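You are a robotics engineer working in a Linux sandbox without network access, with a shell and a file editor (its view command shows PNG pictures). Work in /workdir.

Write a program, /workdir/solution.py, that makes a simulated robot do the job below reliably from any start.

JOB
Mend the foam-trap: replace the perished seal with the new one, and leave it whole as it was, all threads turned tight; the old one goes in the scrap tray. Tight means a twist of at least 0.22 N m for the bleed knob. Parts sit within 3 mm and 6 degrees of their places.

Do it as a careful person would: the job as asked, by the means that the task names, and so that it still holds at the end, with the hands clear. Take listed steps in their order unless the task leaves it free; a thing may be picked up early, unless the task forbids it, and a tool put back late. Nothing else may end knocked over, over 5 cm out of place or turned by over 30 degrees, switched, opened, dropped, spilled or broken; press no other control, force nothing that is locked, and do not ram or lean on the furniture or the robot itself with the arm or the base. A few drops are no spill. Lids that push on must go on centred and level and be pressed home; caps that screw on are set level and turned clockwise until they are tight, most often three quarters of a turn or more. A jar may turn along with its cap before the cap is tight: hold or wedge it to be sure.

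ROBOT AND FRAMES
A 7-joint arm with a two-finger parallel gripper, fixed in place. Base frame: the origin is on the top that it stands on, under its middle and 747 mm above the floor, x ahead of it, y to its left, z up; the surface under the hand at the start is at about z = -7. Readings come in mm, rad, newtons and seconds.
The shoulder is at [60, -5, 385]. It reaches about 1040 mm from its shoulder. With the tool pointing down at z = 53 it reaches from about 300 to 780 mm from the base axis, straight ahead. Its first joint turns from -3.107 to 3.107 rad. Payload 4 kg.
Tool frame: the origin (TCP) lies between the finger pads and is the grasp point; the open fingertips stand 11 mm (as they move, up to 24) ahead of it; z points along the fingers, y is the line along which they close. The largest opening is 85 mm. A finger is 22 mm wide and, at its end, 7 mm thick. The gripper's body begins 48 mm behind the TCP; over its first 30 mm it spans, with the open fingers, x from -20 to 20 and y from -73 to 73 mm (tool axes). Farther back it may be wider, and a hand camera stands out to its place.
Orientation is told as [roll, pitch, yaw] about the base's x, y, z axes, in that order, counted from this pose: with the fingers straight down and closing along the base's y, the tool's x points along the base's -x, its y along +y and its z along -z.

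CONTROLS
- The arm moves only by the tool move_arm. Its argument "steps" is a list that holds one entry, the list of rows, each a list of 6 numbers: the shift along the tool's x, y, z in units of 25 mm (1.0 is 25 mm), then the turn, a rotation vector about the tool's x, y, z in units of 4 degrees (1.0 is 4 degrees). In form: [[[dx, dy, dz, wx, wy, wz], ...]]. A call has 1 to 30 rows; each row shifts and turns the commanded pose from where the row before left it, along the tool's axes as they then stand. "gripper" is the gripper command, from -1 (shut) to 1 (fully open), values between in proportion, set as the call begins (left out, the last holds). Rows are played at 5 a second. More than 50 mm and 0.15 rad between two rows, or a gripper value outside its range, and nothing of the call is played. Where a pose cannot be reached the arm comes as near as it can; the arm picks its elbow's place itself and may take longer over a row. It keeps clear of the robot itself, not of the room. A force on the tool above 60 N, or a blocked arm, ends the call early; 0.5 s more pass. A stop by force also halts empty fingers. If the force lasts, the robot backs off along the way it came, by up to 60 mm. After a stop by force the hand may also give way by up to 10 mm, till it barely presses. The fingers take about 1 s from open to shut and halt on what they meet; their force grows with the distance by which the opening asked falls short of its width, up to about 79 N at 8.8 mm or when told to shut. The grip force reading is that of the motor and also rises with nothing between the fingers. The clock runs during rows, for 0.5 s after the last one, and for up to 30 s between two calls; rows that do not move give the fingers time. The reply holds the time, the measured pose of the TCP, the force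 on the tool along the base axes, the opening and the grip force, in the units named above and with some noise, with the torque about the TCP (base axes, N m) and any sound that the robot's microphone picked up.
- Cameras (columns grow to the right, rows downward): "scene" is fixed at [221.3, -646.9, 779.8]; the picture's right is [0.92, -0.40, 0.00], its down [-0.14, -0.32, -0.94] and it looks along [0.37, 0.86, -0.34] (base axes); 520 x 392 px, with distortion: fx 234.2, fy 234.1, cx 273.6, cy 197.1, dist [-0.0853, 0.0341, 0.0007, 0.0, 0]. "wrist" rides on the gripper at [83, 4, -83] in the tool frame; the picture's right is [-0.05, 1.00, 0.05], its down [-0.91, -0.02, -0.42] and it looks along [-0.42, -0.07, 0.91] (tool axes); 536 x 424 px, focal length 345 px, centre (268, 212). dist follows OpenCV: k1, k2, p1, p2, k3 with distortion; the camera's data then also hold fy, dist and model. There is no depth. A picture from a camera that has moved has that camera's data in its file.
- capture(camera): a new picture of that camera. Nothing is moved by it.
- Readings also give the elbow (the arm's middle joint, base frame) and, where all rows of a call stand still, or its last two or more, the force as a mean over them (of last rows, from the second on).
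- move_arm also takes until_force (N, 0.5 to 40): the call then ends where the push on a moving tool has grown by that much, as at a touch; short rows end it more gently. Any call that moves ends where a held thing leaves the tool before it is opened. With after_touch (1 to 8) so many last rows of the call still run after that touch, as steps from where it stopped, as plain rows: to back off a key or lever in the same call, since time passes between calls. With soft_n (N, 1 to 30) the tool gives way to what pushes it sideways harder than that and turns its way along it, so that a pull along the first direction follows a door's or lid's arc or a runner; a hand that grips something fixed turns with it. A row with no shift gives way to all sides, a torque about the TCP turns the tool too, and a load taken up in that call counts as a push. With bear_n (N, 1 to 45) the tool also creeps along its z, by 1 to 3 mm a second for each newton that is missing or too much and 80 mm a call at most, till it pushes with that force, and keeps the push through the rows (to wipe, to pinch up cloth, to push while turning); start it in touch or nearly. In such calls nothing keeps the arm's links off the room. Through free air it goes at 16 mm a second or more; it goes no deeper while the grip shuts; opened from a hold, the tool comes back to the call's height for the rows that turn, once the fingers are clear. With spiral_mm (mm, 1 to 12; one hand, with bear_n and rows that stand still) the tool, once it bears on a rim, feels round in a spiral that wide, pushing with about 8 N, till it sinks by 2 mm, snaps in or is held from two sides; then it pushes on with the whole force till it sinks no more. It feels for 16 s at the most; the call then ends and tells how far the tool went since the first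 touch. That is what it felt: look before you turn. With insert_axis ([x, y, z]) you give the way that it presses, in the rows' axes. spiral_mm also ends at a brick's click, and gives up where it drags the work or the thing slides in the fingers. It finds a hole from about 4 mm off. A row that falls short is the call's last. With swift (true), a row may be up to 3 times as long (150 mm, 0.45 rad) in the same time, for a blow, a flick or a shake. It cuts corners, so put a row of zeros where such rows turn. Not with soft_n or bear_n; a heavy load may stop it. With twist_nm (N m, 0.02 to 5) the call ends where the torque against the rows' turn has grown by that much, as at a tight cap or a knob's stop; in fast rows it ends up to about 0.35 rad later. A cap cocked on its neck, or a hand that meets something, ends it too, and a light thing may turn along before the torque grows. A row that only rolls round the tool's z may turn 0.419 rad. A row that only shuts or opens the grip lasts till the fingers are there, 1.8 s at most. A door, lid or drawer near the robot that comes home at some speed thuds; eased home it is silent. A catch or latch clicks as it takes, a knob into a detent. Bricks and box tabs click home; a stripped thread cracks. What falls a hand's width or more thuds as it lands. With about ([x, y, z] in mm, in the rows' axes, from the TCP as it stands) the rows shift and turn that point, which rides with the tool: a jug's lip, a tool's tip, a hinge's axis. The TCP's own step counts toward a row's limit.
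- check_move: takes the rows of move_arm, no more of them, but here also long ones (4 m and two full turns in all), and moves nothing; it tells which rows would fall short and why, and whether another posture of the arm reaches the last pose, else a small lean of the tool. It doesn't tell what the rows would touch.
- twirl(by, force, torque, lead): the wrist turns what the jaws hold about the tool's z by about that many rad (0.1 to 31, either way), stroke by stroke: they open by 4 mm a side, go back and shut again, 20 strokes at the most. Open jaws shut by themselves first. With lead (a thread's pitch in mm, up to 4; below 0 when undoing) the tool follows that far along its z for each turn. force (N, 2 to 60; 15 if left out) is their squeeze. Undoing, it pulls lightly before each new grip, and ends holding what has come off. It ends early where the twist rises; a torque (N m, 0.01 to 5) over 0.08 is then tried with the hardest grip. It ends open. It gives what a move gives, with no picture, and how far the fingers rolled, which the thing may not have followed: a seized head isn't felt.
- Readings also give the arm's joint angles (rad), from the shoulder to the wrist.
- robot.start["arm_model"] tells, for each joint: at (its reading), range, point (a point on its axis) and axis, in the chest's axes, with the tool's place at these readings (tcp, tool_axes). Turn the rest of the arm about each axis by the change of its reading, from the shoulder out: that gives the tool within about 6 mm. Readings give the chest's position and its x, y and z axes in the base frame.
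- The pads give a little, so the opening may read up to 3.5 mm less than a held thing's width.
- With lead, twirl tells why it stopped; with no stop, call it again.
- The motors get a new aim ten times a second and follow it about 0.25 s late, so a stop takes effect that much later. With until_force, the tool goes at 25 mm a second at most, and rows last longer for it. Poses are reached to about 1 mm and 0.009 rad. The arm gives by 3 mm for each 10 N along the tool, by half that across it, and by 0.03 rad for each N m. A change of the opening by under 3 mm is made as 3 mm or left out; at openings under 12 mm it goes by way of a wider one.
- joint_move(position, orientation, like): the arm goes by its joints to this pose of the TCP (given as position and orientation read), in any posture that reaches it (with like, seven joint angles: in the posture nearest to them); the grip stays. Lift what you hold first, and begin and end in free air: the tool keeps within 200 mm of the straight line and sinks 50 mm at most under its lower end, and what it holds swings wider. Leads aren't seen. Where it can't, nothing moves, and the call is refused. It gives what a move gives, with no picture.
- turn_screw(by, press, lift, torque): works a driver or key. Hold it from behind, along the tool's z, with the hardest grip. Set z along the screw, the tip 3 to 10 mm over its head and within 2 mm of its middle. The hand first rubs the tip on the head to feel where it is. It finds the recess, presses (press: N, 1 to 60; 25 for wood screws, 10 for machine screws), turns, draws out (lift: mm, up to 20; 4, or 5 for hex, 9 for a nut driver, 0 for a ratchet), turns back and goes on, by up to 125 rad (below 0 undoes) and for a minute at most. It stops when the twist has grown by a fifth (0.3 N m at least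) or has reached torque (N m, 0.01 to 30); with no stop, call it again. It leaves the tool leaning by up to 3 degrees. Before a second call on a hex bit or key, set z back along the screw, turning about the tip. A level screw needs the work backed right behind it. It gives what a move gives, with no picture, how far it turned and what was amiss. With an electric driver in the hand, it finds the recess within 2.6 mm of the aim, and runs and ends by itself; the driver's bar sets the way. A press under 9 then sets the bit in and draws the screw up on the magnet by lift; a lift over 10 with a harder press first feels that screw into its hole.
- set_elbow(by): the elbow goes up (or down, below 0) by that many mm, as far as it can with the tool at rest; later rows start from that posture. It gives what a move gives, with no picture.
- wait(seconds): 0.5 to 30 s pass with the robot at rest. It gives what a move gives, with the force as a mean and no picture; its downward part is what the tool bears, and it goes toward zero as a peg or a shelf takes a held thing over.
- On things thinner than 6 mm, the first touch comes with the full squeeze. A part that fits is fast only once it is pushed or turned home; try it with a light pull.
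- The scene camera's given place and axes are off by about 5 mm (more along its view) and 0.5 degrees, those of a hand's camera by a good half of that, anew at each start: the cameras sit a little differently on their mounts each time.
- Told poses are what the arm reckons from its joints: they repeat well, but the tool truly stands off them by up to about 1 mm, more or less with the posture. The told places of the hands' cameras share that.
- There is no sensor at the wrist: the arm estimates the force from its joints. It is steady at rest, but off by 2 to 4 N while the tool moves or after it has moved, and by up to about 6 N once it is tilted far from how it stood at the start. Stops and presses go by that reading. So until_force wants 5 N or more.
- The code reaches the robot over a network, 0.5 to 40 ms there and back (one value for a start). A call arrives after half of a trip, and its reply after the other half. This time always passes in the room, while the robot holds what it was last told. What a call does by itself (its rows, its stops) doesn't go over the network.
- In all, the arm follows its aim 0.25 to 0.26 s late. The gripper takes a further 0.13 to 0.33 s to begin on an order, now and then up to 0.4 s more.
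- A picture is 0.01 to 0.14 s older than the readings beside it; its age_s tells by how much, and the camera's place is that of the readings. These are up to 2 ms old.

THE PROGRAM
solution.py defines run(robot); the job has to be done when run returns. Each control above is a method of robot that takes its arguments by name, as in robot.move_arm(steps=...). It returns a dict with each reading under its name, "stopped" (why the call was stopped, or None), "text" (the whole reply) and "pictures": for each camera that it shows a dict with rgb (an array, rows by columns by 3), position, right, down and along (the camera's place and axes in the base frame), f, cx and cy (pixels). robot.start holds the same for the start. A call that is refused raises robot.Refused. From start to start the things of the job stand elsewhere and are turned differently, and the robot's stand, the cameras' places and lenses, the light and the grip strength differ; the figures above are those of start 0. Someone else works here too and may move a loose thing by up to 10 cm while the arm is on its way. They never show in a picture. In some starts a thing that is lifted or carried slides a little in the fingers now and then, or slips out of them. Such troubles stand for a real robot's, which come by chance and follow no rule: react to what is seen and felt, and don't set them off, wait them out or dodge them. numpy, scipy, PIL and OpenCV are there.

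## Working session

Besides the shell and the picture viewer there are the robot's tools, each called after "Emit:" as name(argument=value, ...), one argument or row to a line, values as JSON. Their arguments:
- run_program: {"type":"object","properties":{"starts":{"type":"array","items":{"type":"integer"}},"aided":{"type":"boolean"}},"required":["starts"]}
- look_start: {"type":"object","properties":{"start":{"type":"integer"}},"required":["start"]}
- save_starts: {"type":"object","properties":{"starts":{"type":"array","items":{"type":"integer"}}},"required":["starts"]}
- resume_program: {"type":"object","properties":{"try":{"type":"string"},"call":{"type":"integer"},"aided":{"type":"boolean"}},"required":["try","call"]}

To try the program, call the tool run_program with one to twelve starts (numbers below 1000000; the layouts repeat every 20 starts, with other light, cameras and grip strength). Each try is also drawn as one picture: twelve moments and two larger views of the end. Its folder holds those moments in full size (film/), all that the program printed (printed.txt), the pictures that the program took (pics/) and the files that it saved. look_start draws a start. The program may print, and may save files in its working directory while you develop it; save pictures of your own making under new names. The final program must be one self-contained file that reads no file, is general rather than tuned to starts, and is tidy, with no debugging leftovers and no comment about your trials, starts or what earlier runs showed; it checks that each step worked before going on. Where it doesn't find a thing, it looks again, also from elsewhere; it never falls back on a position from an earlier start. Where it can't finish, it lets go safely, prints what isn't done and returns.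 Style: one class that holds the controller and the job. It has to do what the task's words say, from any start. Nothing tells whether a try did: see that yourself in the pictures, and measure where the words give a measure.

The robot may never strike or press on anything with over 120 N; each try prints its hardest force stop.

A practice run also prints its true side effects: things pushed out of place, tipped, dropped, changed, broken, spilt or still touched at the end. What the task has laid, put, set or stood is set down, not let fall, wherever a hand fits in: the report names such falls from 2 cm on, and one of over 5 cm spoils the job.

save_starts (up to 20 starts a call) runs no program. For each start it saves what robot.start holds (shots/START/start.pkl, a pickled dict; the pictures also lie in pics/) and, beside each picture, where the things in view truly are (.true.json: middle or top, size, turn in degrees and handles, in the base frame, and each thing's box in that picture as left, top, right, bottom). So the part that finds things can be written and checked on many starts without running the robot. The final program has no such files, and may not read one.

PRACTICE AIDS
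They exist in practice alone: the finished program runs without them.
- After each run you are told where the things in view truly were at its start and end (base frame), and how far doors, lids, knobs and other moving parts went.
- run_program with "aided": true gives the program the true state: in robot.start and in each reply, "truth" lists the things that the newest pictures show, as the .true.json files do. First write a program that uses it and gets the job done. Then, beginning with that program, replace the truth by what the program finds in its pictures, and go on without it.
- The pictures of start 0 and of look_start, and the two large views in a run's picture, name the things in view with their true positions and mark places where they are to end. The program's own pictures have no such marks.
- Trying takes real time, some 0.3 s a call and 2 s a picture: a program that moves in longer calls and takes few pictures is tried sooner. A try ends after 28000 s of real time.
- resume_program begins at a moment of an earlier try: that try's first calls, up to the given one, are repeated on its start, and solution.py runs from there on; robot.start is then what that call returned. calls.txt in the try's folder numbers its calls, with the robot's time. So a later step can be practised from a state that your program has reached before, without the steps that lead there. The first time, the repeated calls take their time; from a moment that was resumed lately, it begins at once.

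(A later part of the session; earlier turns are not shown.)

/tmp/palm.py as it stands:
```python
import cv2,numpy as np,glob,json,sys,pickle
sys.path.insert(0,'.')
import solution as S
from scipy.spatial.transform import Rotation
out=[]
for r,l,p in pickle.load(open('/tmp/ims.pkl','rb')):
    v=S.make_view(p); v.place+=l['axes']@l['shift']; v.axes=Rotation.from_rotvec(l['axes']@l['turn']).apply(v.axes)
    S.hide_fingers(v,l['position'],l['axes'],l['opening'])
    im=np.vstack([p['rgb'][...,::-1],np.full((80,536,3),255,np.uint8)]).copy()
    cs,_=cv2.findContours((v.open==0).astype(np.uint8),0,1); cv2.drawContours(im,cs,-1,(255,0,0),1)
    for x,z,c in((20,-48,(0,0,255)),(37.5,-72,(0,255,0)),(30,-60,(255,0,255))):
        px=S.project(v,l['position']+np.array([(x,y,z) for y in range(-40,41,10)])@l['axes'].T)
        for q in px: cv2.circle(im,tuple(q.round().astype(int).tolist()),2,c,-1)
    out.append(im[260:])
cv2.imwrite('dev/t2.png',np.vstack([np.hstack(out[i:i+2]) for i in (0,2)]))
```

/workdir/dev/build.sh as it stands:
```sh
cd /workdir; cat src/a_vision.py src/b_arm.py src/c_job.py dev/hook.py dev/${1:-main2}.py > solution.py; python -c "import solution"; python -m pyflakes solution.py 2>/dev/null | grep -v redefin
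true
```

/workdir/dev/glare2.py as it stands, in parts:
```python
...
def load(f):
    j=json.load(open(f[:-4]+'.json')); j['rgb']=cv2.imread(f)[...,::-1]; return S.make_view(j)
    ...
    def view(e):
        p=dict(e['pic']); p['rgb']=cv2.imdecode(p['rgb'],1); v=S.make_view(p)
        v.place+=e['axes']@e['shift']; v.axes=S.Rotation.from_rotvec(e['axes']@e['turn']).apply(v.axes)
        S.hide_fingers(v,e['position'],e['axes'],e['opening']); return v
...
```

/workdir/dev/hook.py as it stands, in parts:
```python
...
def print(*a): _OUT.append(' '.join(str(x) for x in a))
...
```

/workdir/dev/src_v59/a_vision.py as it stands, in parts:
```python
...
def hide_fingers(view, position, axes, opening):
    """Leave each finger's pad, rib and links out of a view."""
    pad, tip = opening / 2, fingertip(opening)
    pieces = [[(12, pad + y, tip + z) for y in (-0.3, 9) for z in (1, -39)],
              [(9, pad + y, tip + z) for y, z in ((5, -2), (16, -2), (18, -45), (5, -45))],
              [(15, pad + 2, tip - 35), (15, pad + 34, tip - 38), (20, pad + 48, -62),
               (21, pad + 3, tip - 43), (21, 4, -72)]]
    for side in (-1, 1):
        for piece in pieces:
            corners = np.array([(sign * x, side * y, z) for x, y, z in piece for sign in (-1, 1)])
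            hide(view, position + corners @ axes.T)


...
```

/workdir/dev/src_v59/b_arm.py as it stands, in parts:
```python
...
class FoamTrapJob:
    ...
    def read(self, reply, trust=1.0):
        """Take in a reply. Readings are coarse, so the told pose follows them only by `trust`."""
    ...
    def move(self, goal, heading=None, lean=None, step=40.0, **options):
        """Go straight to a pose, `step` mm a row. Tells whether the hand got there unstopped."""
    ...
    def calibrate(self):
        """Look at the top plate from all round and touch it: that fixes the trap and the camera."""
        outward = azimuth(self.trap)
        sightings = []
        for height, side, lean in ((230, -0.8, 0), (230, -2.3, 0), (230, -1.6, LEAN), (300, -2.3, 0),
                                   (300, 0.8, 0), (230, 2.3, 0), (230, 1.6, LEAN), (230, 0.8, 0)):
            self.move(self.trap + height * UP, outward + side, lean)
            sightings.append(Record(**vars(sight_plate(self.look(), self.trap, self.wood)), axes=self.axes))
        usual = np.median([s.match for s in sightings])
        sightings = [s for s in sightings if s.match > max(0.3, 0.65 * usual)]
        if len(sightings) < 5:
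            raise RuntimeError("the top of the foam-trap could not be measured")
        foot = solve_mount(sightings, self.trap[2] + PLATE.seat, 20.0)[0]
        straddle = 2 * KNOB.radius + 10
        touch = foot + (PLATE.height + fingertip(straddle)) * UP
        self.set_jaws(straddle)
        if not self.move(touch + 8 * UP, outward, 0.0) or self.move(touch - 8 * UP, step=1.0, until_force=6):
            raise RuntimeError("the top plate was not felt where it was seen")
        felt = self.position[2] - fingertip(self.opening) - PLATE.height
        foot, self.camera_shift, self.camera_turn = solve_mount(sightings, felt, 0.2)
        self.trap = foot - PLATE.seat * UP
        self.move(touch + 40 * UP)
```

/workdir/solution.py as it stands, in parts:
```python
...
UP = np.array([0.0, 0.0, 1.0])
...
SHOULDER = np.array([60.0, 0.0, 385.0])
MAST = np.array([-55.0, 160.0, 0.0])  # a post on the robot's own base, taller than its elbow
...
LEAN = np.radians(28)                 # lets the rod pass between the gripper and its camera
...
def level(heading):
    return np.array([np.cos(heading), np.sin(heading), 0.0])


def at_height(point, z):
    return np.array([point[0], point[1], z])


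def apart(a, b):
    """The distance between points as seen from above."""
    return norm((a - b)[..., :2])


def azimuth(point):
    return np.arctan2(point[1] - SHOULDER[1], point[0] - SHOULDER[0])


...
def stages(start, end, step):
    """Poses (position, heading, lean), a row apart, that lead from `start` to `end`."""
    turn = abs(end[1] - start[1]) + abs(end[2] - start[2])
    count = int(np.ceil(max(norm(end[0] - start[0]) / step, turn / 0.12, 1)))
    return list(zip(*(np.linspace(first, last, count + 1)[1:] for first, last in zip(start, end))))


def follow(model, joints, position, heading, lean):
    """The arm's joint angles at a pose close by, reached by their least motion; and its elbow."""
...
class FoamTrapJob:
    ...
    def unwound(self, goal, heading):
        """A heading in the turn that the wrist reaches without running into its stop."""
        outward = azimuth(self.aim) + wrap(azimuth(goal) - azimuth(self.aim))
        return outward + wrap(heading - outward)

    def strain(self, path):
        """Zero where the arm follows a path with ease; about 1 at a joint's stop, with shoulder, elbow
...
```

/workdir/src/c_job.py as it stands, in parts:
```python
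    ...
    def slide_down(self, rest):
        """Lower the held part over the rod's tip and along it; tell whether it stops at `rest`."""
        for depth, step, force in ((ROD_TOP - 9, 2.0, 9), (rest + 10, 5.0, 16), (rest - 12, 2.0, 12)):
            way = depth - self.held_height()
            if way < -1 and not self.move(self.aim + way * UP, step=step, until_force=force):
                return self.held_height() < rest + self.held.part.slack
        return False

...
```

View /workdir/dev/t2.png

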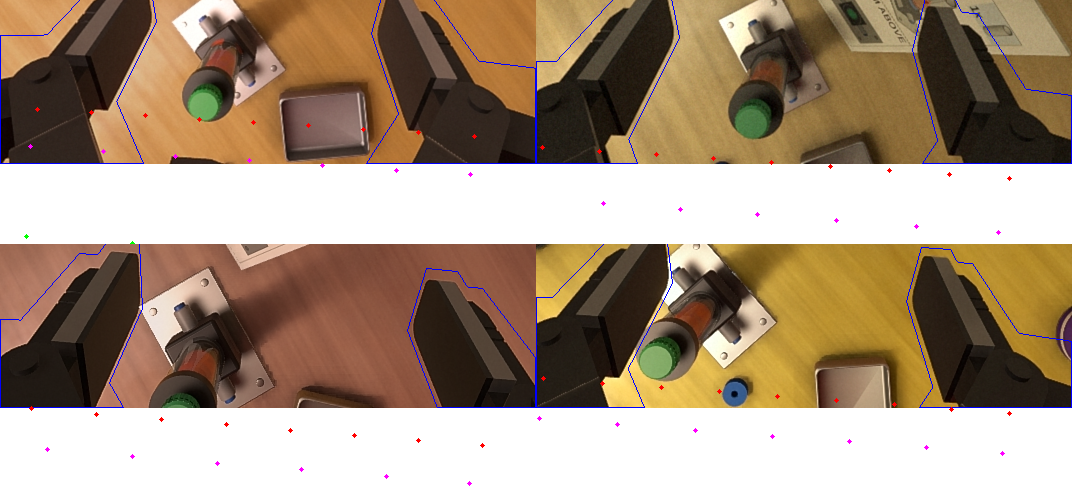

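```bash
cd /workdir && cat > dev/calsim.py <<'E'
import sys,pickle,numpy as np,glob,json
sys.path.insert(0,'/workdir')
from solution import *
def truth(s):
    T={}
    for k in range(s%20,80,20):
        for f in glob.glob('shots/%d/**/*.true.json'%k,recursive=True):
            j=json.load(open(f))
            for t in (j if isinstance(j,list) else j.get('things',j.get('truth',[]))): T.setdefault(t['name'],t)
    return T
class J(FoamTrapJob):
    def __init__(s,model): s.model=model
    def go(s,goal,heading,lean):
        d=1e9
        for p in stages((s.aim,s.heading,s.lean),(goal,s.unwound(goal,heading),lean),40):
            s.joints,e=follow(s.model,s.joints,*p); d=min(d,apart(e,MAST))
        s.aim,s.heading,s.lean=p
        return d
A=((230, -0.8, 0), (230, -2.3, 0), (230, -1.6, LEAN), (300, -2.3, 0),(300, 0.8, 0), (230, 2.3, 0), (230, 1.6, LEAN), (230, 0.8, 0))
for s in range(20):
    st=pickle.load(open('shots/%d/start.pkl'%s,'rb')); T=truth(s); trap=np.array(T['top plate']['centre'],float)-163*UP
    for mode in sys.argv[1:]:
        j=J(st['arm_model']); out=min(azimuth(np.array(st['position'])),azimuth(MAST)-1)
        j.joints=np.array([out,0.3,0,1.4,0,1.4,0]); j.aim=at_height(SHOULDER+np.clip(apart(np.array(st['position']),SHOULDER),400,500)*level(out),420); j.heading=out; j.lean=0
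        for _ in range(6): j.joints,_e=follow(j.model,j.joints,j.aim,out,0)
        o=azimuth(trap)
        for side in(1.2,-1.2): j.go(at_height(trap,340),o+side,0)
        row=[]
        for h,side,lean in A:
            if mode=='flip': side=-side
            if mode=='ease':
                side,lean=min([(side*f,lean*g) for f,g in ((1,1),(0.6,1),(0.6,0),(0.2,0))],key=lambda p:max(j.strain([(trap+h*UP,o+p[0],p[1])]),0.8))
            k=j.strain([(trap+h*UP,o+side,lean)]); d=j.go(trap+h*UP,o+side,lean); row.append('%.1f%s:%.2f/%3d'%(side,'L' if lean else '',k,d))
        print('%2d'%s,trap[:2].round(),'%.2f %d'%(o,apart(trap,SHOULDER)),mode,' '.join(row))
E
python dev/calsim.py plain
```

```text
 0 [415. 131.] 0.35 378 plain -0.8:0.00/231 -2.3:0.00/258 -1.6L:0.00/232 -2.3:0.00/224 0.8:0.00/220 2.3:0.00/262 1.6L:0.00/328 0.8:0.00/290
 1 [297. 369.] 1.00 438 plain -0.8:0.00/178 -2.3:0.00/177 -1.6L:0.10/142 -2.3:0.10/136 0.8:0.00/149 2.3:0.00/224 1.6L:0.00/293 0.8:0.00/239
 2 [398. 291.] 0.71 446 plain -0.8:0.00/223 -2.3:0.00/237 -1.6L:0.00/206 -2.3:0.01/200 0.8:0.00/206 2.3:0.00/272 1.6L:0.00/344 0.8:0.03/292
 3 [440. 267.] 0.61 464 plain -0.8:0.00/238 -2.3:0.00/256 -1.6L:0.03/230 -2.3:0.05/223 0.8:0.00/226 2.3:0.00/284 1.6L:0.00/353 0.8:0.00/305
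 4 [ 135. -311.] -1.33 319 plain -0.8:0.25/236 -2.3:0.00/311 -1.6L:0.00/320 -2.3:0.42/279 0.8:0.39/259 2.3:0.16/259 1.6L:0.00/311 0.8:0.10/291
 5 [331. 197.] 0.63 335 plain -0.8:0.18/193 -2.3:0.00/194 -1.6L:0.00/150 -2.3:0.05/143 0.8:0.19/163 2.3:0.07/206 1.6L:0.00/258 0.8:0.06/226
 6 [ 194. -307.] -1.16 334 plain -0.8:0.17/254 -2.3:0.00/328 -1.6L:0.00/334 -2.3:0.26/294 0.8:0.24/276 2.3:0.08/276 1.6L:0.00/331 0.8:0.02/311
 7 [399. 179.] 0.49 383 plain -0.8:0.00/239 -2.3:0.00/259 -1.6L:0.00/230 -2.3:0.00/223 0.8:0.00/223 2.3:0.00/274 1.6L:0.03/348 0.8:0.05/297
 8 [ 132. -331.] -1.36 338 plain -0.8:0.13/251 -2.3:0.00/323 -1.6L:0.00/332 -2.3:0.21/294 0.8:0.16/273 2.3:0.03/273 1.6L:0.00/325 0.8:0.03/301
 9 [442.  81.] 0.21 390 plain -0.8:0.00/251 -2.3:0.00/286 -1.6L:0.00/267 -2.3:0.00/252 0.8:0.00/247 2.3:0.00/286 1.6L:0.00/355 0.8:0.00/316
10 [483.  45.] 0.11 425 plain -0.8:0.00/277 -2.3:0.00/315 -1.6L:0.02/301 -2.3:0.04/285 0.8:0.00/278 2.3:0.00/314 1.6L:0.00/380 0.8:0.00/343
11 [413. 346.] 0.78 494 plain -0.8:0.00/247 -2.3:0.00/257 -1.6L:0.00/228 -2.3:0.00/221 0.8:0.00/230 2.3:0.00/303 1.6L:0.11/376 0.8:0.09/319
12 [ 30. 414.] 1.64 415 plain -0.8:0.49/114 -2.3:1.98/ 73 -1.6L:3.70/ 43 -2.3:4.07/ 33 0.8:1.79/ 67 2.3:0.03/146 1.6L:0.12/209 0.8:0.11/146
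13 [354. 290.] 0.78 412 plain -0.8:0.00/218 -2.3:0.00/224 -1.6L:0.00/187 -2.3:0.00/179 0.8:0.00/193 2.3:0.00/261 1.6L:0.08/336 0.8:0.07/279
14 [426. 190.] 0.48 412 plain -0.8:0.00/238 -2.3:0.00/257 -1.6L:0.00/230 -2.3:0.00/223 0.8:0.00/223 2.3:0.00/276 1.6L:0.00/345 0.8:0.00/299
15 [350. 210.] 0.63 358 plain -0.8:0.04/227 -2.3:0.00/241 -1.6L:0.00/207 -2.3:0.00/201 0.8:0.00/209 2.3:0.00/255 1.6L:0.07/330 0.8:0.07/276
16 [374. 166.] 0.49 355 plain -0.8:0.08/225 -2.3:0.00/242 -1.6L:0.00/213 -2.3:0.01/207 0.8:0.03/210 2.3:0.00/247 1.6L:0.00/312 0.8:0.00/271
17 [429. 200.] 0.50 419 plain -0.8:0.00/232 -2.3:0.00/256 -1.6L:0.02/228 -2.3:0.04/222 0.8:0.00/220 2.3:0.00/274 1.6L:0.00/344 0.8:0.00/299
18 [270. 569.] 1.22 606 plain -0.8:0.00/245 -2.3:0.00/244 -1.6L:0.00/221 -2.3:0.00/214 0.8:0.00/229 2.3:0.00/290 1.6L:0.04/342 0.8:0.06/302
19 [584. 176.] 0.32 552 plain -0.8:0.00/348 -2.3:0.00/363 -1.6L:0.00/348 -2.3:0.00/341 0.8:0.00/342 2.3:0.00/390 1.6L:0.03/449 0.8:0.05/406
```

```bash
cd /workdir && sed -i 's/,0.8))$/,0.6))/' dev/calsim.py && python dev/calsim.py flip ease | grep -E "^(12| 1| 5| 4) "; sed -n 30,75p runs/059_start612/trace.txt | grep "#" | cut -c1-200
```

```text
 1 [297. 369.] 1.00 438 flip 0.8:0.00/178 2.3:0.00/258 1.6L:0.09/317 2.3:0.08/309 -0.8:0.00/208 -2.3:0.00/188 -1.6L:0.00/152 -0.8:0.05/142
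 1 [297. 369.] 1.00 438 ease -0.8:0.00/178 -2.3:0.00/177 -1.6L:0.10/142 -2.3:0.10/136 0.8:0.00/149 2.3:0.00/224 1.6L:0.00/293 0.8:0.00/239
 4 [ 135. -311.] -1.33 319 flip 0.8:0.31/236 2.3:0.00/311 1.6L:0.25/322 2.3:0.16/277 -0.8:0.29/256 -2.3:0.12/257 -1.6L:0.00/314 -0.8:0.10/304
 4 [ 135. -311.] -1.33 319 ease -0.8:0.25/236 -2.3:0.00/311 -1.6L:0.00/320 -2.3:0.42/279 0.8:0.39/259 2.3:0.16/259 1.6L:0.00/311 0.8:0.10/291
 5 [331. 197.] 0.63 335 flip 0.8:0.25/193 2.3:0.00/249 1.6L:0.00/291 2.3:0.00/272 -0.8:0.18/219 -2.3:0.07/218 -1.6L:0.00/182 -0.8:0.07/173
 5 [331. 197.] 0.63 335 ease -0.8:0.18/193 -2.3:0.00/194 -1.6L:0.00/150 -2.3:0.05/143 0.8:0.19/163 2.3:0.07/206 1.6L:0.00/258 0.8:0.06/226
12 [ 30. 414.] 1.64 415 flip 0.8:0.25/115 2.3:0.00/174 1.6L:0.31/244 2.3:0.19/245 -0.8:0.25/132 -2.3:1.06/ 89 -1.6L:3.56/ 45 -0.8:3.52/ 34
12 [ 30. 414.] 1.64 415 ease -0.8:0.49/114 -0.5:0.32/123 -1.0:0.41/121 -0.5:0.39/117 0.8:0.14/130 2.3:0.00/165 1.6L:0.27/236 0.8:0.17/166
    #23 move_arm 44.3 [29.2, 411.4, 232.2] F [0.8, -0.1, -0.2] Mz -0.03 w 85.2 0.1 q [1.297, 0.518, -0.492, 1.871, 0.326, 0.831, 0.49]  EX {'stops so far': 1}
    #25 move_arm 46.1 [28.9, 411.4, 232.3] F [1.0, 0.1, -0.2] Mz -0.08 w 42.0 0.0 q [1.297, 0.517, -0.492, 1.871, 0.328, 0.831, 0.49]  EX {'stops so far': 1}
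    #26 move_arm 48.0 [30.8, 413.3, 197.1] F [1.0, 0.8, -0.2] Mz -0.05 w 42.0 0.0 q [1.459, 0.552, -0.253, 1.904, 0.201, 0.714, -0.185]  EX {'stops so far': 1}
    #27 move_arm 50.9 [30.7, 413.9, 189.9] F [0.2, -0.2, 1.4] Mz -0.15 w 42.0 0.3 q [1.463, 0.565, -0.25, 1.911, 0.208, 0.693, -0.19] STOP stopped in row 12: the force on the tool changed by as much a
    #28 move_arm 51.6 [29.9, 414.1, 229.9] F [1.0, 1.0, 0.2] Mz -0.08 w 42.0 0.1 q [1.443, 0.492, -0.276, 1.869, 0.182, 0.803, -0.168]  EX {'stops so far': 1}
    #29 move_arm 53.1 [30.4, 413.1, 229.1] F [0.8, 1.2, -0.1] Mz -0.05 w 85.2 0.1 q [1.442, 0.492, -0.278, 1.873, 0.182, 0.803, -0.168]  EX {'stops so far': 1}
    #30 move_arm 54.4 [30.4, 413.6, 320.2] F [1.0, 1.1, -0.1] Mz -0.02 w 85.2 0.1 q [1.403, 0.36, -0.318, 1.73, 0.126, 1.072, -0.117]  EX {'stops so far': 1}
    #31 move_arm 59.4 [-115.5, 376.6, 398.7] F [1.8, 2.4, -1.0] Mz 0.15 w 85.2 0.0 q [1.145, 0.557, -0.901, 1.468, -0.052, 1.407, 1.78]  EX {'stops so far': 1}
    #33 move_arm 63.6 [19.6, 564.0, 400.7] F [1.9, -0.2, 0.4] Mz 0.03 w 85.2 0.2 q [1.477, 0.319, -0.225, 1.62, 0.133, 0.728, -0.112]  EX {'stops so far': 1}
    #35 move_arm 68.5 [209.9, 498.0, 399.9] F [-0.5, -0.4, -0.7] Mz -0.02 w 85.2 0.1 q [1.56, 0.644, 0.061, 1.077, 0.407, 1.623, -1.998]  EX {'stops so far': 1}
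    #37 move_arm 72.2 [30.1, 413.1, 399.4] F [1.4, 1.1, -0.2] Mz -0.08 w 85.2 0.1 q [1.375, 0.29, -0.356, 1.559, 0.105, 1.311, -0.902]  EX {'stops so far': 1}
    #39 move_arm 75.7 [30.0, 413.2, 399.2] F [1.0, 0.6, -0.7] Mz -0.03 w 85.2 0.0 q [1.15, 0.335, -0.679, 1.557, 0.216, 1.319, 0.586]  EX {'stops so far': 1}
    #41 move_arm 79.4 [30.0, 413.2, 399.3] F [0.7, 1.0, -0.5] Mz -0.07 w 54.5 0.0 q [1.148, 0.335, -0.679, 1.557, 0.218, 1.319, 0.593]  EX {'stops so far': 1}
    #42 move_arm 81.5 [30.3, 413.2, 228.0] F [0.3, 0.9, 0.7] Mz 0.05 w 54.5 0.0 q [1.356, 0.515, -0.407, 1.869, 0.279, 0.813, -0.265]  EX {'stops so far': 1}
    #44 move_arm 82.7 [31.1, 413.8, 197.4] F [1.2, -0.4, -0.5] Mz 0.06 w 54.5 0.0 q [1.367, 0.569, -0.386, 1.904, 0.309, 0.724, -0.283]  EX {'stops so far': 1}
    #45 twirl 148.3 [30.3, 413.9, 199.8] F [0.8, 0.5, -0.1] Mz -0.04 w 47.6 0.0 q [0.904, 0.962, -1.283, 1.892, 1.042, 1.152, 2.894]  EX {'stops so far': 1, 'fingers rolled': -13.265, 'strokes': 5}
    #47 move_arm 154.9 [30.1, 414.3, 200.2] F [1.5, 1.2, 0.4] Mz 0.0 w 47.6 0.1 q [1.332, 0.578, -0.44, 1.892, 0.344, 0.749, 0.028]  EX {'stops so far': 1}
    #48 move_arm 156.0 [30.7, 413.7, 199.4] F [0.4, 0.6, -0.7] Mz 0.03 w 47.6 0.0 q [1.395, 0.559, -0.344, 1.904, 0.271, 0.723, -0.25]  EX {'stops so far': 1}
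    #49 twirl 223.4 [30.6, 414.0, 201.7] F [-0.2, 0.2, -0.4] Mz -0.17 w 46.8 0.0 q [0.906, 0.953, -1.278, 1.89, 1.033, 1.15, 2.899]  EX {'stops so far': 1, 'fingers rolled': -13.265, 'strokes': 5}
    #51 move_arm 230.0 [30.8, 414.0, 201.5] F [0.5, 1.1, -0.4] Mz -0.14 w 46.8 0.0 q [1.332, 0.571, -0.433, 1.897, 0.335, 0.745, 0.038]  EX {'stops so far': 1}
```

```bash
cd /workdir && python - <<'E'
import re
p='dev/calsim.py'; s=open(p).read()
s=s.replace("for f,g in ((1,1),(0.6,1),(0.6,0),(0.2,0))]","for f,g in ((1,1),(0.8,1),(0.6,1),(0.4,1),(0.2,1))]"); open(p,'w').write(s)
p='src/a_vision.py'; s=open(p).read()
old='''    """Leave each finger's pad, rib and links out of a view."""'''
new='''    """Leave each finger's pad, rib and links, and the palm, out of a view."""'''
assert old in s; s=s.replace(old,new)
old='''               (21, pad + 3, tip - 43), (21, 4, -72)]]
'''
new='''               (21, pad + 3, tip - 43), (21, 4, -72)],
              [(32, y, z) for y in (0, 45) for z in (-60, -72)]]
'''
assert old in s; s=s.replace(old,new); open(p,'w').write(s)
p='src/b_arm.py'; s=open(p).read()
old='''            self.move(self.trap + height * UP, outward + side, lean)
'''
new='''            poses = [(self.trap + height * UP, outward + share * side, lean) for share in (1, 0.6, 0.4, 0.2)]
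            self.move(*min(poses, key=lambda pose: max(self.strain([pose]), 0.6)))
'''
assert old in s; s=s.replace(old,new); open(p,'w').write(s)
E
cat src/a_vision.py src/b_arm.py src/c_job.py > solution.py; python dev/calsim.py ease | grep -E "^(12| 1| 5| 4) "; python /tmp/palm.py; awk 'length>110' solution.py
```

```text
 1 [297. 369.] 1.00 438 ease -0.8:0.00/178 -2.3:0.00/177 -1.6L:0.10/142 -2.3:0.10/136 0.8:0.00/149 2.3:0.00/224 1.6L:0.00/293 0.8:0.00/239
 4 [ 135. -311.] -1.33 319 ease -0.8:0.25/236 -2.3:0.00/311 -1.6L:0.00/320 -2.3:0.42/279 0.8:0.39/259 2.3:0.16/259 1.6L:0.00/311 0.8:0.10/291
 5 [331. 197.] 0.63 335 ease -0.8:0.18/193 -2.3:0.00/194 -1.6L:0.00/150 -2.3:0.05/143 0.8:0.19/163 2.3:0.07/206 1.6L:0.00/258 0.8:0.06/226
12 [ 30. 414.] 1.64 415 ease -0.8:0.49/114 -0.9:0.41/121 -0.3L:2.61/ 62 -0.5:2.62/ 50 0.8:0.00/151 2.3:0.00/191 1.6L:0.45/270 0.8:0.26/193
```

View /workdir/dev/t2.png

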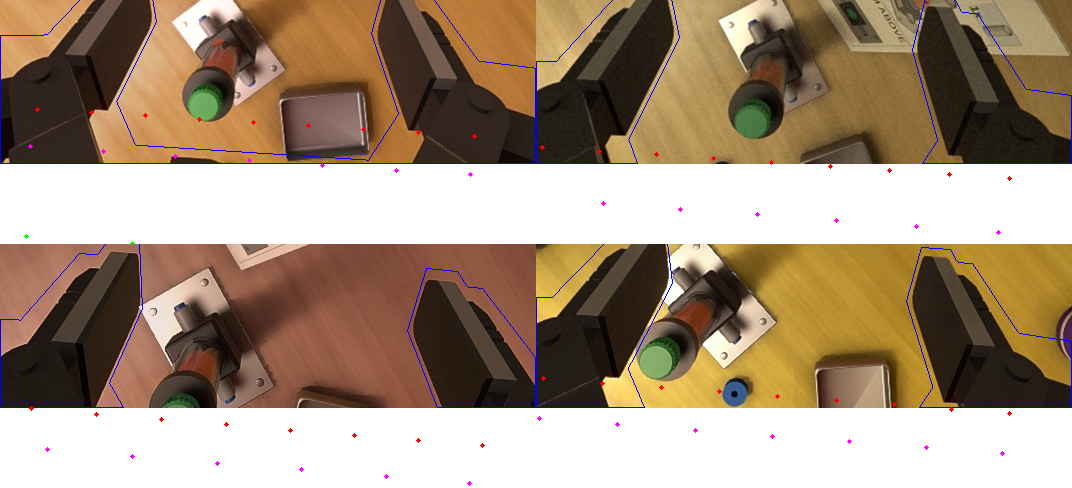

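```bash
cd /workdir && python - <<'E'
p='dev/calsim.py'; s=open(p).read()
s=s.replace("for f,g in ((1,1),(0.8,1),(0.6,1),(0.4,1),(0.2,1))]","for f,g in ((1,1),(0.6,.6),(0.4,.4),(0,0))]"); open(p,'w').write(s)
p='src/b_arm.py'; s=open(p).read()
old='''            poses = [(self.trap + height * UP, outward + share * side, lean) for share in (1, 0.6, 0.4, 0.2)]
'''
new='''            poses = [(self.trap + height * UP, outward + share * side, share * lean)
                     for share in (1.0, 0.6, 0.4, 0.0)]
'''
assert old in s; s=s.replace(old,new)
old='''        """Look at the top plate from all round and touch it: that fixes the trap and the camera."""'''
new='''        """Look at the top plate from as far round as the arm comes with ease, and touch it: that
        fixes the trap and the camera."""'''
assert old in s; s=s.replace(old,new); open(p,'w').write(s)
E
cat src/a_vision.py src/b_arm.py src/c_job.py > solution.py; python dev/calsim.py ease | grep -E "^(12) "; sh dev/build.sh main2
```

```text
12 [ 30. 414.] 1.64 415 ease -0.8:0.49/114 -0.9:0.41/121 -0.0:0.22/119 -1.4:0.59/108 0.8:0.31/106 2.3:0.00/164 1.6L:0.26/235 0.8:0.16/165
```

Emit:
run_program(
  starts=[612,632,652,672,120],
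  aided=true,
)

```text
start 612: the program ran to its end; ended at 755 s after 242 calls; force stops 0; side effects: none; picture: runs/060_start612/film.png
truly, at the start (base frame, mm): seal middle [144.0, 574.0, 2.0], turned -62.0 degrees; float middle [30.0, 414.0, 87.0], turned 57.0 degrees; sight tube middle [30.0, 414.0, 101.0], turned 57.0 degrees; top plate middle [30.0, 414.0, 159.0], turned 57.0 degrees; bleed knob middle [30.0, 414.0, 180.0], turned 160.0 degrees; perished seal middle [30.0, 414.0, 60.0], turned 57.0 degrees; scrap tray top [277.0, 664.0, 0.0], turned 12.0 degrees; leaflet middle [-287.0, 356.0, 128.0], turned 60.0 degrees
truly, at the end (base frame, mm): float middle [31.0, 415.0, 87.0], turned 57.0 degrees; sight tube middle [30.0, 413.0, 101.0], turned 57.0 degrees; top plate middle [31.0, 414.0, 159.0], turned 57.0 degrees; bleed knob middle [30.0, 414.0, 179.0], turned -150.0 degrees; perished seal middle [275.0, 665.0, 6.0], turned -51.0 degrees; scrap tray top [277.0, 664.0, 0.0], turned 12.0 degrees; leaflet middle [-287.0, 356.0, 128.0], turned 60.0 degrees
The foam-trap is mended.
END 797 s 234 MB

start 632: the program ran to its end; ended at 720 s after 216 calls; force stops 0; side effects: none; picture: runs/060_start632/film.png
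truly, at the start (base frame, mm): seal middle [144.0, 574.0, 2.0], turned -62.0 degrees; float middle [30.0, 414.0, 87.0], turned 57.0 degrees; sight tube middle [30.0, 414.0, 101.0], turned 57.0 degrees; top plate middle [30.0, 414.0, 159.0], turned 57.0 degrees; bleed knob middle [30.0, 414.0, 180.0], turned 160.0 degrees; perished seal middle [30.0, 414.0, 60.0], turned 57.0 degrees; scrap tray top [277.0, 664.0, 0.0], turned 12.0 degrees; leaflet middle [-287.0, 356.0, 128.0], turned 60.0 degrees
truly, at the end (base frame, mm): float middle [30.0, 414.0, 87.0], turned 51.0 degrees; sight tube middle [30.0, 414.0, 101.0], turned 60.0 degrees; top plate middle [30.0, 414.0, 159.0], turned 57.0 degrees; bleed knob middle [30.0, 414.0, 179.0], turned -27.0 degrees; perished seal middle [276.0, 664.0, 6.0], turned -51.0 degrees; scrap tray top [277.0, 665.0, 0.0], turned 12.0 degrees; leaflet middle [-287.0, 356.0, 128.0], turned 60.0 degrees
The foam-trap is mended.
END 780 s 233 MB

start 652: the program ran to its end; ended at 728 s after 234 calls; force stops 0; side effects: none; picture: runs/060_start652/film.png
truly, at the start (base frame, mm): seal middle [144.0, 574.0, 2.0], turned -63.0 degrees; float middle [31.0, 414.0, 87.0], turned 57.0 degrees; sight tube middle [31.0, 414.0, 101.0], turned 57.0 degrees; top plate middle [31.0, 414.0, 159.0], turned 57.0 degrees; bleed knob middle [31.0, 414.0, 180.0], turned 160.0 degrees; perished seal middle [31.0, 414.0, 60.0], turned 57.0 degrees; scrap tray top [277.0, 664.0, 0.0], turned 12.0 degrees; leaflet middle [-287.0, 356.0, 128.0], turned 60.0 degrees
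truly, at the end (base frame, mm): float middle [30.0, 413.0, 87.0], turned 57.0 degrees; sight tube middle [30.0, 414.0, 101.0], turned 58.0 degrees; top plate middle [30.0, 414.0, 159.0], turned 58.0 degrees; bleed knob middle [31.0, 414.0, 179.0], turned -151.0 degrees; perished seal middle [276.0, 665.0, 6.0], turned -51.0 degrees; scrap tray top [277.0, 665.0, 0.0], turned 12.0 degrees; leaflet middle [-287.0, 356.0, 128.0], turned 60.0 degrees
The foam-trap is mended.
END 789 s 235 MB

start 672: the program ran to its end; ended at 709 s after 221 calls; force stops 0; side effects: none; picture: runs/060_start672/film.png
truly, at the start (base frame, mm): seal middle [144.0, 574.0, 2.0], turned -63.0 degrees; float middle [31.0, 414.0, 87.0], turned 57.0 degrees; sight tube middle [31.0, 414.0, 101.0], turned 57.0 degrees; top plate middle [31.0, 414.0, 159.0], turned 57.0 degrees; bleed knob middle [31.0, 414.0, 180.0], turned 160.0 degrees; perished seal middle [31.0, 414.0, 60.0], turned 57.0 degrees; scrap tray top [277.0, 664.0, 0.0], turned 12.0 degrees; leaflet middle [-287.0, 356.0, 128.0], turned 60.0 degrees
truly, at the end (base frame, mm): seal middle [31.0, 414.0, 60.0], turned -36.0 degrees; float middle [30.0, 413.0, 87.0], turned 71.0 degrees; sight tube middle [31.0, 414.0, 101.0], turned 72.0 degrees; top plate middle [31.0, 414.0, 159.0], turned 57.0 degrees; bleed knob middle [31.0, 414.0, 179.0], turned -144.0 degrees; perished seal middle [275.0, 668.0, 6.0], turned -51.0 degrees; scrap tray top [277.0, 664.0, 0.0], turned 12.0 degrees; leaflet middle [-287.0, 356.0, 128.0], turned 60.0 degrees
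The foam-trap is mended.
END 744 s 237 MB

start 120: the program ran to its end; ended at 855 s after 271 calls; force stops 0; side effects: none; picture: runs/060_start120/film.png
truly, at the start (base frame, mm): seal middle [587.0, 12.0, -1.0], turned 163.0 degrees; float middle [415.0, 131.0, 84.0], turned 4.0 degrees; sight tube middle [415.0, 131.0, 98.0], turned 4.0 degrees; top plate middle [415.0, 131.0, 156.0], turned 4.0 degrees; bleed knob middle [415.0, 131.0, 176.0], turned 4.0 degrees; perished seal middle [415.0, 131.0, 57.0], turned 4.0 degrees; scrap tray top [594.0, 191.0, -3.0], turned 63.0 degrees
truly, at the end (base frame, mm): seal middle [416.0, 131.0, 57.0], turned -178.0 degrees; float middle [416.0, 131.0, 84.0], turned 25.0 degrees; sight tube middle [416.0, 132.0, 98.0], turned 4.0 degrees; top plate middle [416.0, 131.0, 156.0], turned 8.0 degrees; bleed knob middle [415.0, 131.0, 176.0], turned -108.0 degrees; perished seal middle [595.0, 193.0, 3.0], turned 74.0 degrees; scrap tray top [594.0, 191.0, -3.0], turned 63.0 degrees; scrap tray middle [594.0, 191.0, 5.0], turned 63.0 degrees; leaflet middle [140.0, 322.0, 125.0], turned 7.0 degrees
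The top plate: it left the fingers; trying again.
The foam-trap is mended.
END 947 s 234 MB
```

```bash
cd /workdir && cat src/a_vision.py src/b_arm.py src/c_job.py > solution.py; python dev/mast.py 060; python - <<'E'
import pickle,glob,numpy as np
for d in sorted(glob.glob('runs/060_*'))+['runs/059_start612']:
    L=pickle.load(open(d+'/log.pkl','rb')); l=L[-1]
    print(d,l['trap'].round(2),l['shift'].round(2),(l['turn']*1000).round(1),L[2]['truth']['top plate']['centre'])
E
grep -n -B14 -A22 "left the fingers\|InterruptedError" runs/060_start120/trace.txt | cut -c1-220 | head -70; grep -c "slide_down.*False" runs/060_*/trace.txt runs/059_*/trace.txt
```

```text
runs/060_start120  ['1 joint_move', '267 too hard']
     {'seal': ([416.0, 131.0, 57.0], 0), 'perished seal': ([595.0, 193.0, 3.0], 0)} max tilt 0
runs/060_start612 7m:110 9m:116 11m:113 15m:114 28m:120 29m:120 30m:120 33m:111 205m:115 206m:114 212m:119 213m:117 218m:119 219m:117 224m:120 225m:120 226m:119 227m:111 229m:111 235t:118 ['1 joint_move', '2 joint_move', '3 joint_move', '4 joint_move']
     {'seal': ([30.0, 414.0, 60.0], 0), 'perished seal': ([275.0, 665.0, 6.0], 0)} max tilt 0
runs/060_start632 4m:108 6m:114 8m:109 12m:113 23m:124 25m:118 26m:118 27m:118 30m:109 198m:118 199m:118 200m:118 201m:112 203m:110 206t:124 209t:115 ['1 joint_move']
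     {'seal': ([30.0, 414.0, 60.0], 0), 'perished seal': ([276.0, 664.0, 6.0], 0)} max tilt 0
runs/060_start652 4m:113 6m:121 8m:116 10m:111 12m:116 216m:117 217m:117 218m:117 219m:114 221m:115 ['1 joint_move']
     {'seal': ([31.0, 413.0, 60.0], 0), 'perished seal': ([276.0, 665.0, 6.0], 0)} max tilt 0
runs/060_start672 4m:107 6m:118 8m:110 12m:113 25m:116 26m:116 27m:117 30m:109 203m:105 204m:106 205m:105 206m:102 208m:102 ['1 joint_move']
     {'seal': ([31.0, 414.0, 60.0], 0), 'perished seal': ([275.0, 668.0, 6.0], 0)} max tilt 0
runs/060_start120 [415.4  131.26  -7.95] [ 0.1  -1.17 -2.76] [ 1.  -1.8  0.9] [415.0, 131.0, 156.0]
runs/060_start612 [ 30.55 413.73  -4.54] [0.11 2.53 2.76] [-0.2 -0.7 -1.7] [30.0, 414.0, 159.0]
runs/060_start632 [ 30.57 413.5   -4.69] [-0.37 -0.5  -1.65] [ 2.9  0.7 -0.3] [30.0, 414.0, 159.0]
runs/060_start652 [ 30.51 413.31  -4.55] [-3.25  0.75  3.71] [ 1.2 -3.1  0.2] [31.0, 414.0, 159.0]
runs/060_start672 [ 30.98 413.74  -4.83] [ 0.88 -0.57 -5.74] [-1.2 -3.9  0.1] [31.0, 414.0, 159.0]
runs/059_start612 [ 30.52 413.65  -4.55] [0.11 2.96 2.61] [ 2.1 -0.  -0.7] [30.0, 414.0, 159.0]
97-    #62 move_arm 312.0 [484.4, -48.6, 199.8] F [-1.4, -0.3, 0.7] Mz -0.2 w 77.9 0.1 q [-0.201, 0.557, -0.12, 1.857, 0.096, 0.742, -0.084]  
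98-    #63 move_arm 313.7 [415.8, 131.1, 221.4] F [-0.4, -0.8, 1.4] Mz -0.13 w 77.9 0.1 q [0.157, 0.442, -0.26, 1.995, 0.169, 0.724, -0.175]  
99-    #64 move_arm 316.4 [416.1, 131.2, 169.5] F [-1.9, 0.0, 1.4] Mz 0.03 w 77.9 0.0 q [0.188, 0.552, -0.218, 2.047, 0.215, 0.564, -0.204]  
100-    #65 move_arm 318.4 [416.0, 131.2, 169.6] F [-2.2, 0.1, 1.4] Mz -0.02 w 55.8 21.4 q [0.19, 0.552, -0.218, 2.047, 0.216, 0.564, -0.206]  
101-        @ HELD {part=top plate width=56.00 makeshift=False axis=[-0. -0. -1.] up=[-0. -0. -1.] foot=[-0.22 -0.   23.11]} lean -0.0 base [415.81 131.08 146.49]  TRUE [415. 131. 147.] tilt 0 TOOL [-1.01 -0.19 13.6 ]
102-        @65 note_grip (top plate,{heading=0.35 lean=0.00 width=56.00 foot=[0. 0. 0.] up=[0. 0. 1.] tcp=[ 0.   -0.   22.93] axis=[0. 0. 1.] makeshift=False cost=0.16}) -> None  TRUE [415. 131. 147.] tilt 0
103-      @65 close_on (top plate,{heading=0.35 lean=0.00 width=56.00 foot=[0. 0. 0.] up=[0. 0. 1.] tcp=[ 0.   -0.   22.93] axis=[0. 0. 1.] makeshift=False cost=0.16}) -> None  TRUE [415. 131. 147.] tilt 0
104-    #66 move_arm 320.1 [415.6, 130.9, 219.4] F [-0.4, -0.3, -1.1] Mz -0.22 w 55.8 21.2 q [0.157, 0.447, -0.258, 1.998, 0.169, 0.717, -0.164]  
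105-      @66 lift_clear () -> True 
106-    @66 take_off (top plate) -> None  TRUE [415. 131. 147.] tilt 0
107-      @66 best_heading (45) -> (0.00,0.62) 
108-    #67 move_arm 321.2 [434.5, 171.0, 212.1] F [-0.5, -0.1, -0.1] Mz 0.05 w 55.8 21.5 q [0.239, 0.517, -0.26, 1.901, 0.188, 0.749, -0.201]  
109-    #68 move_arm 322.9 [506.5, 322.1, 60.3] F [-1.0, -0.5, 2.1] Mz -0.07 w 55.8 21.2 q [0.485, 1.014, -0.244, 1.466, 0.321, 0.696, -0.244]  
110-    #69 move_arm 324.4 [506.3, 321.3, 47.5] F [0.0, 0.4, 2.8] Mz 0.03 w 49.0 0.1 q [0.487, 1.037, -0.237, 1.468, 0.325, 0.672, -0.248] STOP stopped in row 6: the held thing left the tool; the commanded pose is now th
111:The top plate: it left the fingers; trying again.
112-    #70 move_arm 325.9 [506.5, 321.2, 46.9] F [0.5, 0.3, 2.8] Mz 0.05 w 85.3 0.1 q [0.487, 1.037, -0.237, 1.466, 0.325, 0.672, -0.248]  
113-    #71 move_arm 328.0 [505.7, 320.2, 320.3] F [0.1, -0.7, 0.9] Mz 0.0 w 85.3 0.0 q [0.445, 0.656, -0.326, 1.239, 0.202, 1.272, -0.148]  
114-    #72 move_arm 330.1 [414.3, 130.4, 319.0] F [0.0, 0.8, 1.0] Mz 0.05 w 85.3 0.1 q [-0.106, 0.314, -0.586, 1.843, 0.199, 1.038, 0.995]  
115-        @73 likeliest (top plate,0.00) -> ([415.4  131.26 158.55],0.10)  TRUE [489. 319.  -7.] tilt 0
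116-        @73 fit_part (top plate) -> {foot=[416.63 131.04 157.96] axis=[0. 0. 1.] match=0.23}  TRUE [489. 319.  -7.] tilt 0
117-      @73 spot_on_rod (top plate,view,2.00,0.40) -> None  TRUE [489. 319.  -7.] tilt 0
118-    #74 move_arm 330.9 [414.8, 131.0, 319.4] F [0.2, 0.8, 0.9] Mz 0.09 w 85.3 0.0 q [-0.103, 0.318, -0.585, 1.838, 0.201, 1.042, 0.99]  
119-    #75 move_arm 331.6 [414.8, 131.2, 320.0] F [-0.1, 1.0, 1.0] Mz 0.07 w 85.3 0.0 q [-0.103, 0.316, -0.585, 1.836, 0.199, 1.045, 0.991]  
120-    #76 move_arm 334.5 [340.4, 260.5, 399.4] F [0.2, -1.3, 0.4] Mz -0.09 w 85.3 0.0 q [-0.227, 0.508, -0.983, 1.573, -0.063, 1.379, 1.798]  
121-        @77 without_trap (view) -> view 
122-    #78 move_arm 338.7 [556.5, 183.1, 400.4] F [-1.7, -0.5, -0.1] Mz 0.01 w 85.3 0.1 q [0.089, 0.244, -0.326, 1.733, 0.148, 0.691, -0.127]  
123-        @79 without_trap (view) -> view 
124-    #80 move_arm 342.9 [441.0, -16.8, 400.7] F [-0.4, -0.2, 1.4] Mz 0.15 w 85.3 0.1 q [0.415, 0.328, 0.168, 1.6, 0.382, 1.459, -2.135]  
125-        @81 without_trap (view) -> view 
126-    #82 move_arm 346.6 [414.9, 130.9, 399.9] F [1.4, -0.6, 1.5] Mz 0.02 w 85.3 0.0 q [0.295, 0.188, -0.068, 1.669, 0.014, 1.288, -0.808]  
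127-        @83 without_trap (view) -> view 
128-    #84 move_arm 350.0 [415.0, 131.2, 400.0] F [-0.8, 0.6, 1.4] Mz -0.11 w 85.3 0.1 q [0.129, 0.199, -0.269, 1.665, 0.054, 1.288, 0.744]  
129-        @85 without_trap (view) -> view 
130-      @85 survey_again () -> (view,view,view,view,view) 
131-        @85 find_tray (150) -> {middle=[593.9  193.26  -7.95] turn=1.08 score=0.71} 
132-      @85 spot_tray (150) -> True 
133-        @85 find_part (top plate,0.30) -> {part=top plate place=[488.98 318.65  -8.06] axis=[0. 0. 1.] fallen=True merit=1.29 score=0.58 handicap=0.00}  TRUE [489. 319.  -7.] tilt 0
runs/060_start120/trace.txt:0
runs/060_start612/trace.txt:0
runs/060_start632/trace.txt:0
runs/060_start652/trace.txt:4
runs/060_start672/trace.txt:0
runs/059_start120/trace.txt:0
runs/059_start129/trace.txt:0
runs/059_start3001/trace.txt:0
runs/059_start50011/trace.txt:0
runs/059_start604/trace.txt:0
runs/059_start605/trace.txt:2
runs/059_start606/trace.txt:0
runs/059_start608/trace.txt:1
runs/059_start612/trace.txt:1
runs/059_start615/trace.txt:0
runs/059_start616/trace.txt:0
runs/059_start619/trace.txt:0
```

```bash
cd /workdir && grep -n "twirl" runs/060_start120/trace.txt | cut -c1-420; tail -12 runs/060_start120/trace.txt | cut -c1-300; cp solution.py dev/final_v60.py; cp -r src dev/src_v60; python -m pyflakes solution.py 2>/dev/null; md5sum solution.py
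```

```text
58:    #42 twirl 144.3 [415.4, 131.1, 195.6] F [-1.0, -0.6, 0.7] Mz -0.05 w 47.3 0.1 q [-0.374, 0.791, -1.11, 2.009, 0.895, 0.937, 2.974]  EX {'fingers rolled': -13.265, 'strokes': 5}
65:    #46 twirl 217.5 [414.8, 131.1, 197.7] F [-0.9, 1.1, 1.8] Mz 0.02 w 47.6 0.0 q [-0.377, 0.805, -1.148, 2.016, 0.937, 0.972, 2.922]  EX {'fingers rolled': -13.265, 'strokes': 5}
72:    #50 twirl 288.5 [414.5, 131.1, 206.8] F [-0.7, 0.8, -1.1] Mz -0.09 w 32.0 36.9 q [-0.391, 0.785, -1.166, 2.014, 0.916, 0.979, 2.939] STOP it has come off its thread and is still held EX {'fingers rolled': -13.265, 'strokes': 5}
452:    #259 twirl 704.6 [415.0, 131.3, 196.8] F [-1.1, -0.8, 0.7] Mz 0.01 w 47.6 0.0 q [1.073, 0.679, 1.058, 2.053, -0.771, 0.881, -3.06]  EX {'fingers rolled': 16.406, 'strokes': 6}
459:    #263 twirl 780.2 [415.5, 130.7, 193.5] F [-0.3, -0.9, 1.6] Mz -0.05 w 47.9 0.0 q [1.03, 0.656, 1.012, 2.068, -0.785, 0.852, -3.035]  EX {'fingers rolled': 16.406, 'strokes': 6}
466:    #267 twirl 848.5 [415.2, 130.9, 193.1] F [-0.3, -2.9, -0.3] Mz 0.04 w 46.9 0.0 q [0.665, 0.499, 0.429, 2.051, -0.335, 0.656, -1.337] STOP it turns too hard, or the strokes slip, at about 0.64 N m EX {'fingers rolled': 7.4, 'strokes': 7}
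            @268 fit_part (bleed knob) -> {foot=[415.65 131.31 164.76] axis=[0. 0. 1.] match=0.65}  TRUE [415. 131. 165.] tilt 0
          @268 spot_on_rod (bleed knob,view) -> 0.71  TRUE [415. 131. 165.] tilt 0
    #269 move_arm 851.9 [414.9, 131.8, 191.8] F [-0.4, -1.4, 1.4] Mz -0.17 w 46.9 0.0 q [0.323, 0.485, -0.044, 2.037, 0.042, 0.62, -0.037]  
        @269 reach_knob ({heading=0.35 lean=0.00 width=32.00 foot=[0. 0. 0.] up=[0. 0. 1.] tcp=[ 0.   -0.   27.58] axis=[0. 0. 1.] makeshift=False}) -> 0.71 
    #270 move_arm 853.0 [415.3, 130.9, 191.8] F [-0.9, -1.4, 1.1] Mz -0.15 w 54.1 0.0 q [0.314, 0.487, -0.047, 2.035, 0.035, 0.621, -0.031]  
      @270 tighten () -> None 
    @270 screw_on (bleed knob) -> None  TRUE [415. 131. 165.] tilt 0
  @270 transfer (bleed knob,) -> None  TRUE [415. 131. 165.] tilt 0
The foam-trap is mended.
    #271 move_arm 854.5 [414.9, 130.4, 380.4] F [0.3, -0.2, -0.8] Mz 0.07 w 54.1 0.1 q [0.295, 0.197, -0.063, 1.723, 0.012, 1.218, -0.01]  
  @271 withdraw () -> None 
@271 mend () -> None 
c6f8c34af1ce96a1aeeb14a0b9d9bad6  solution.py
```

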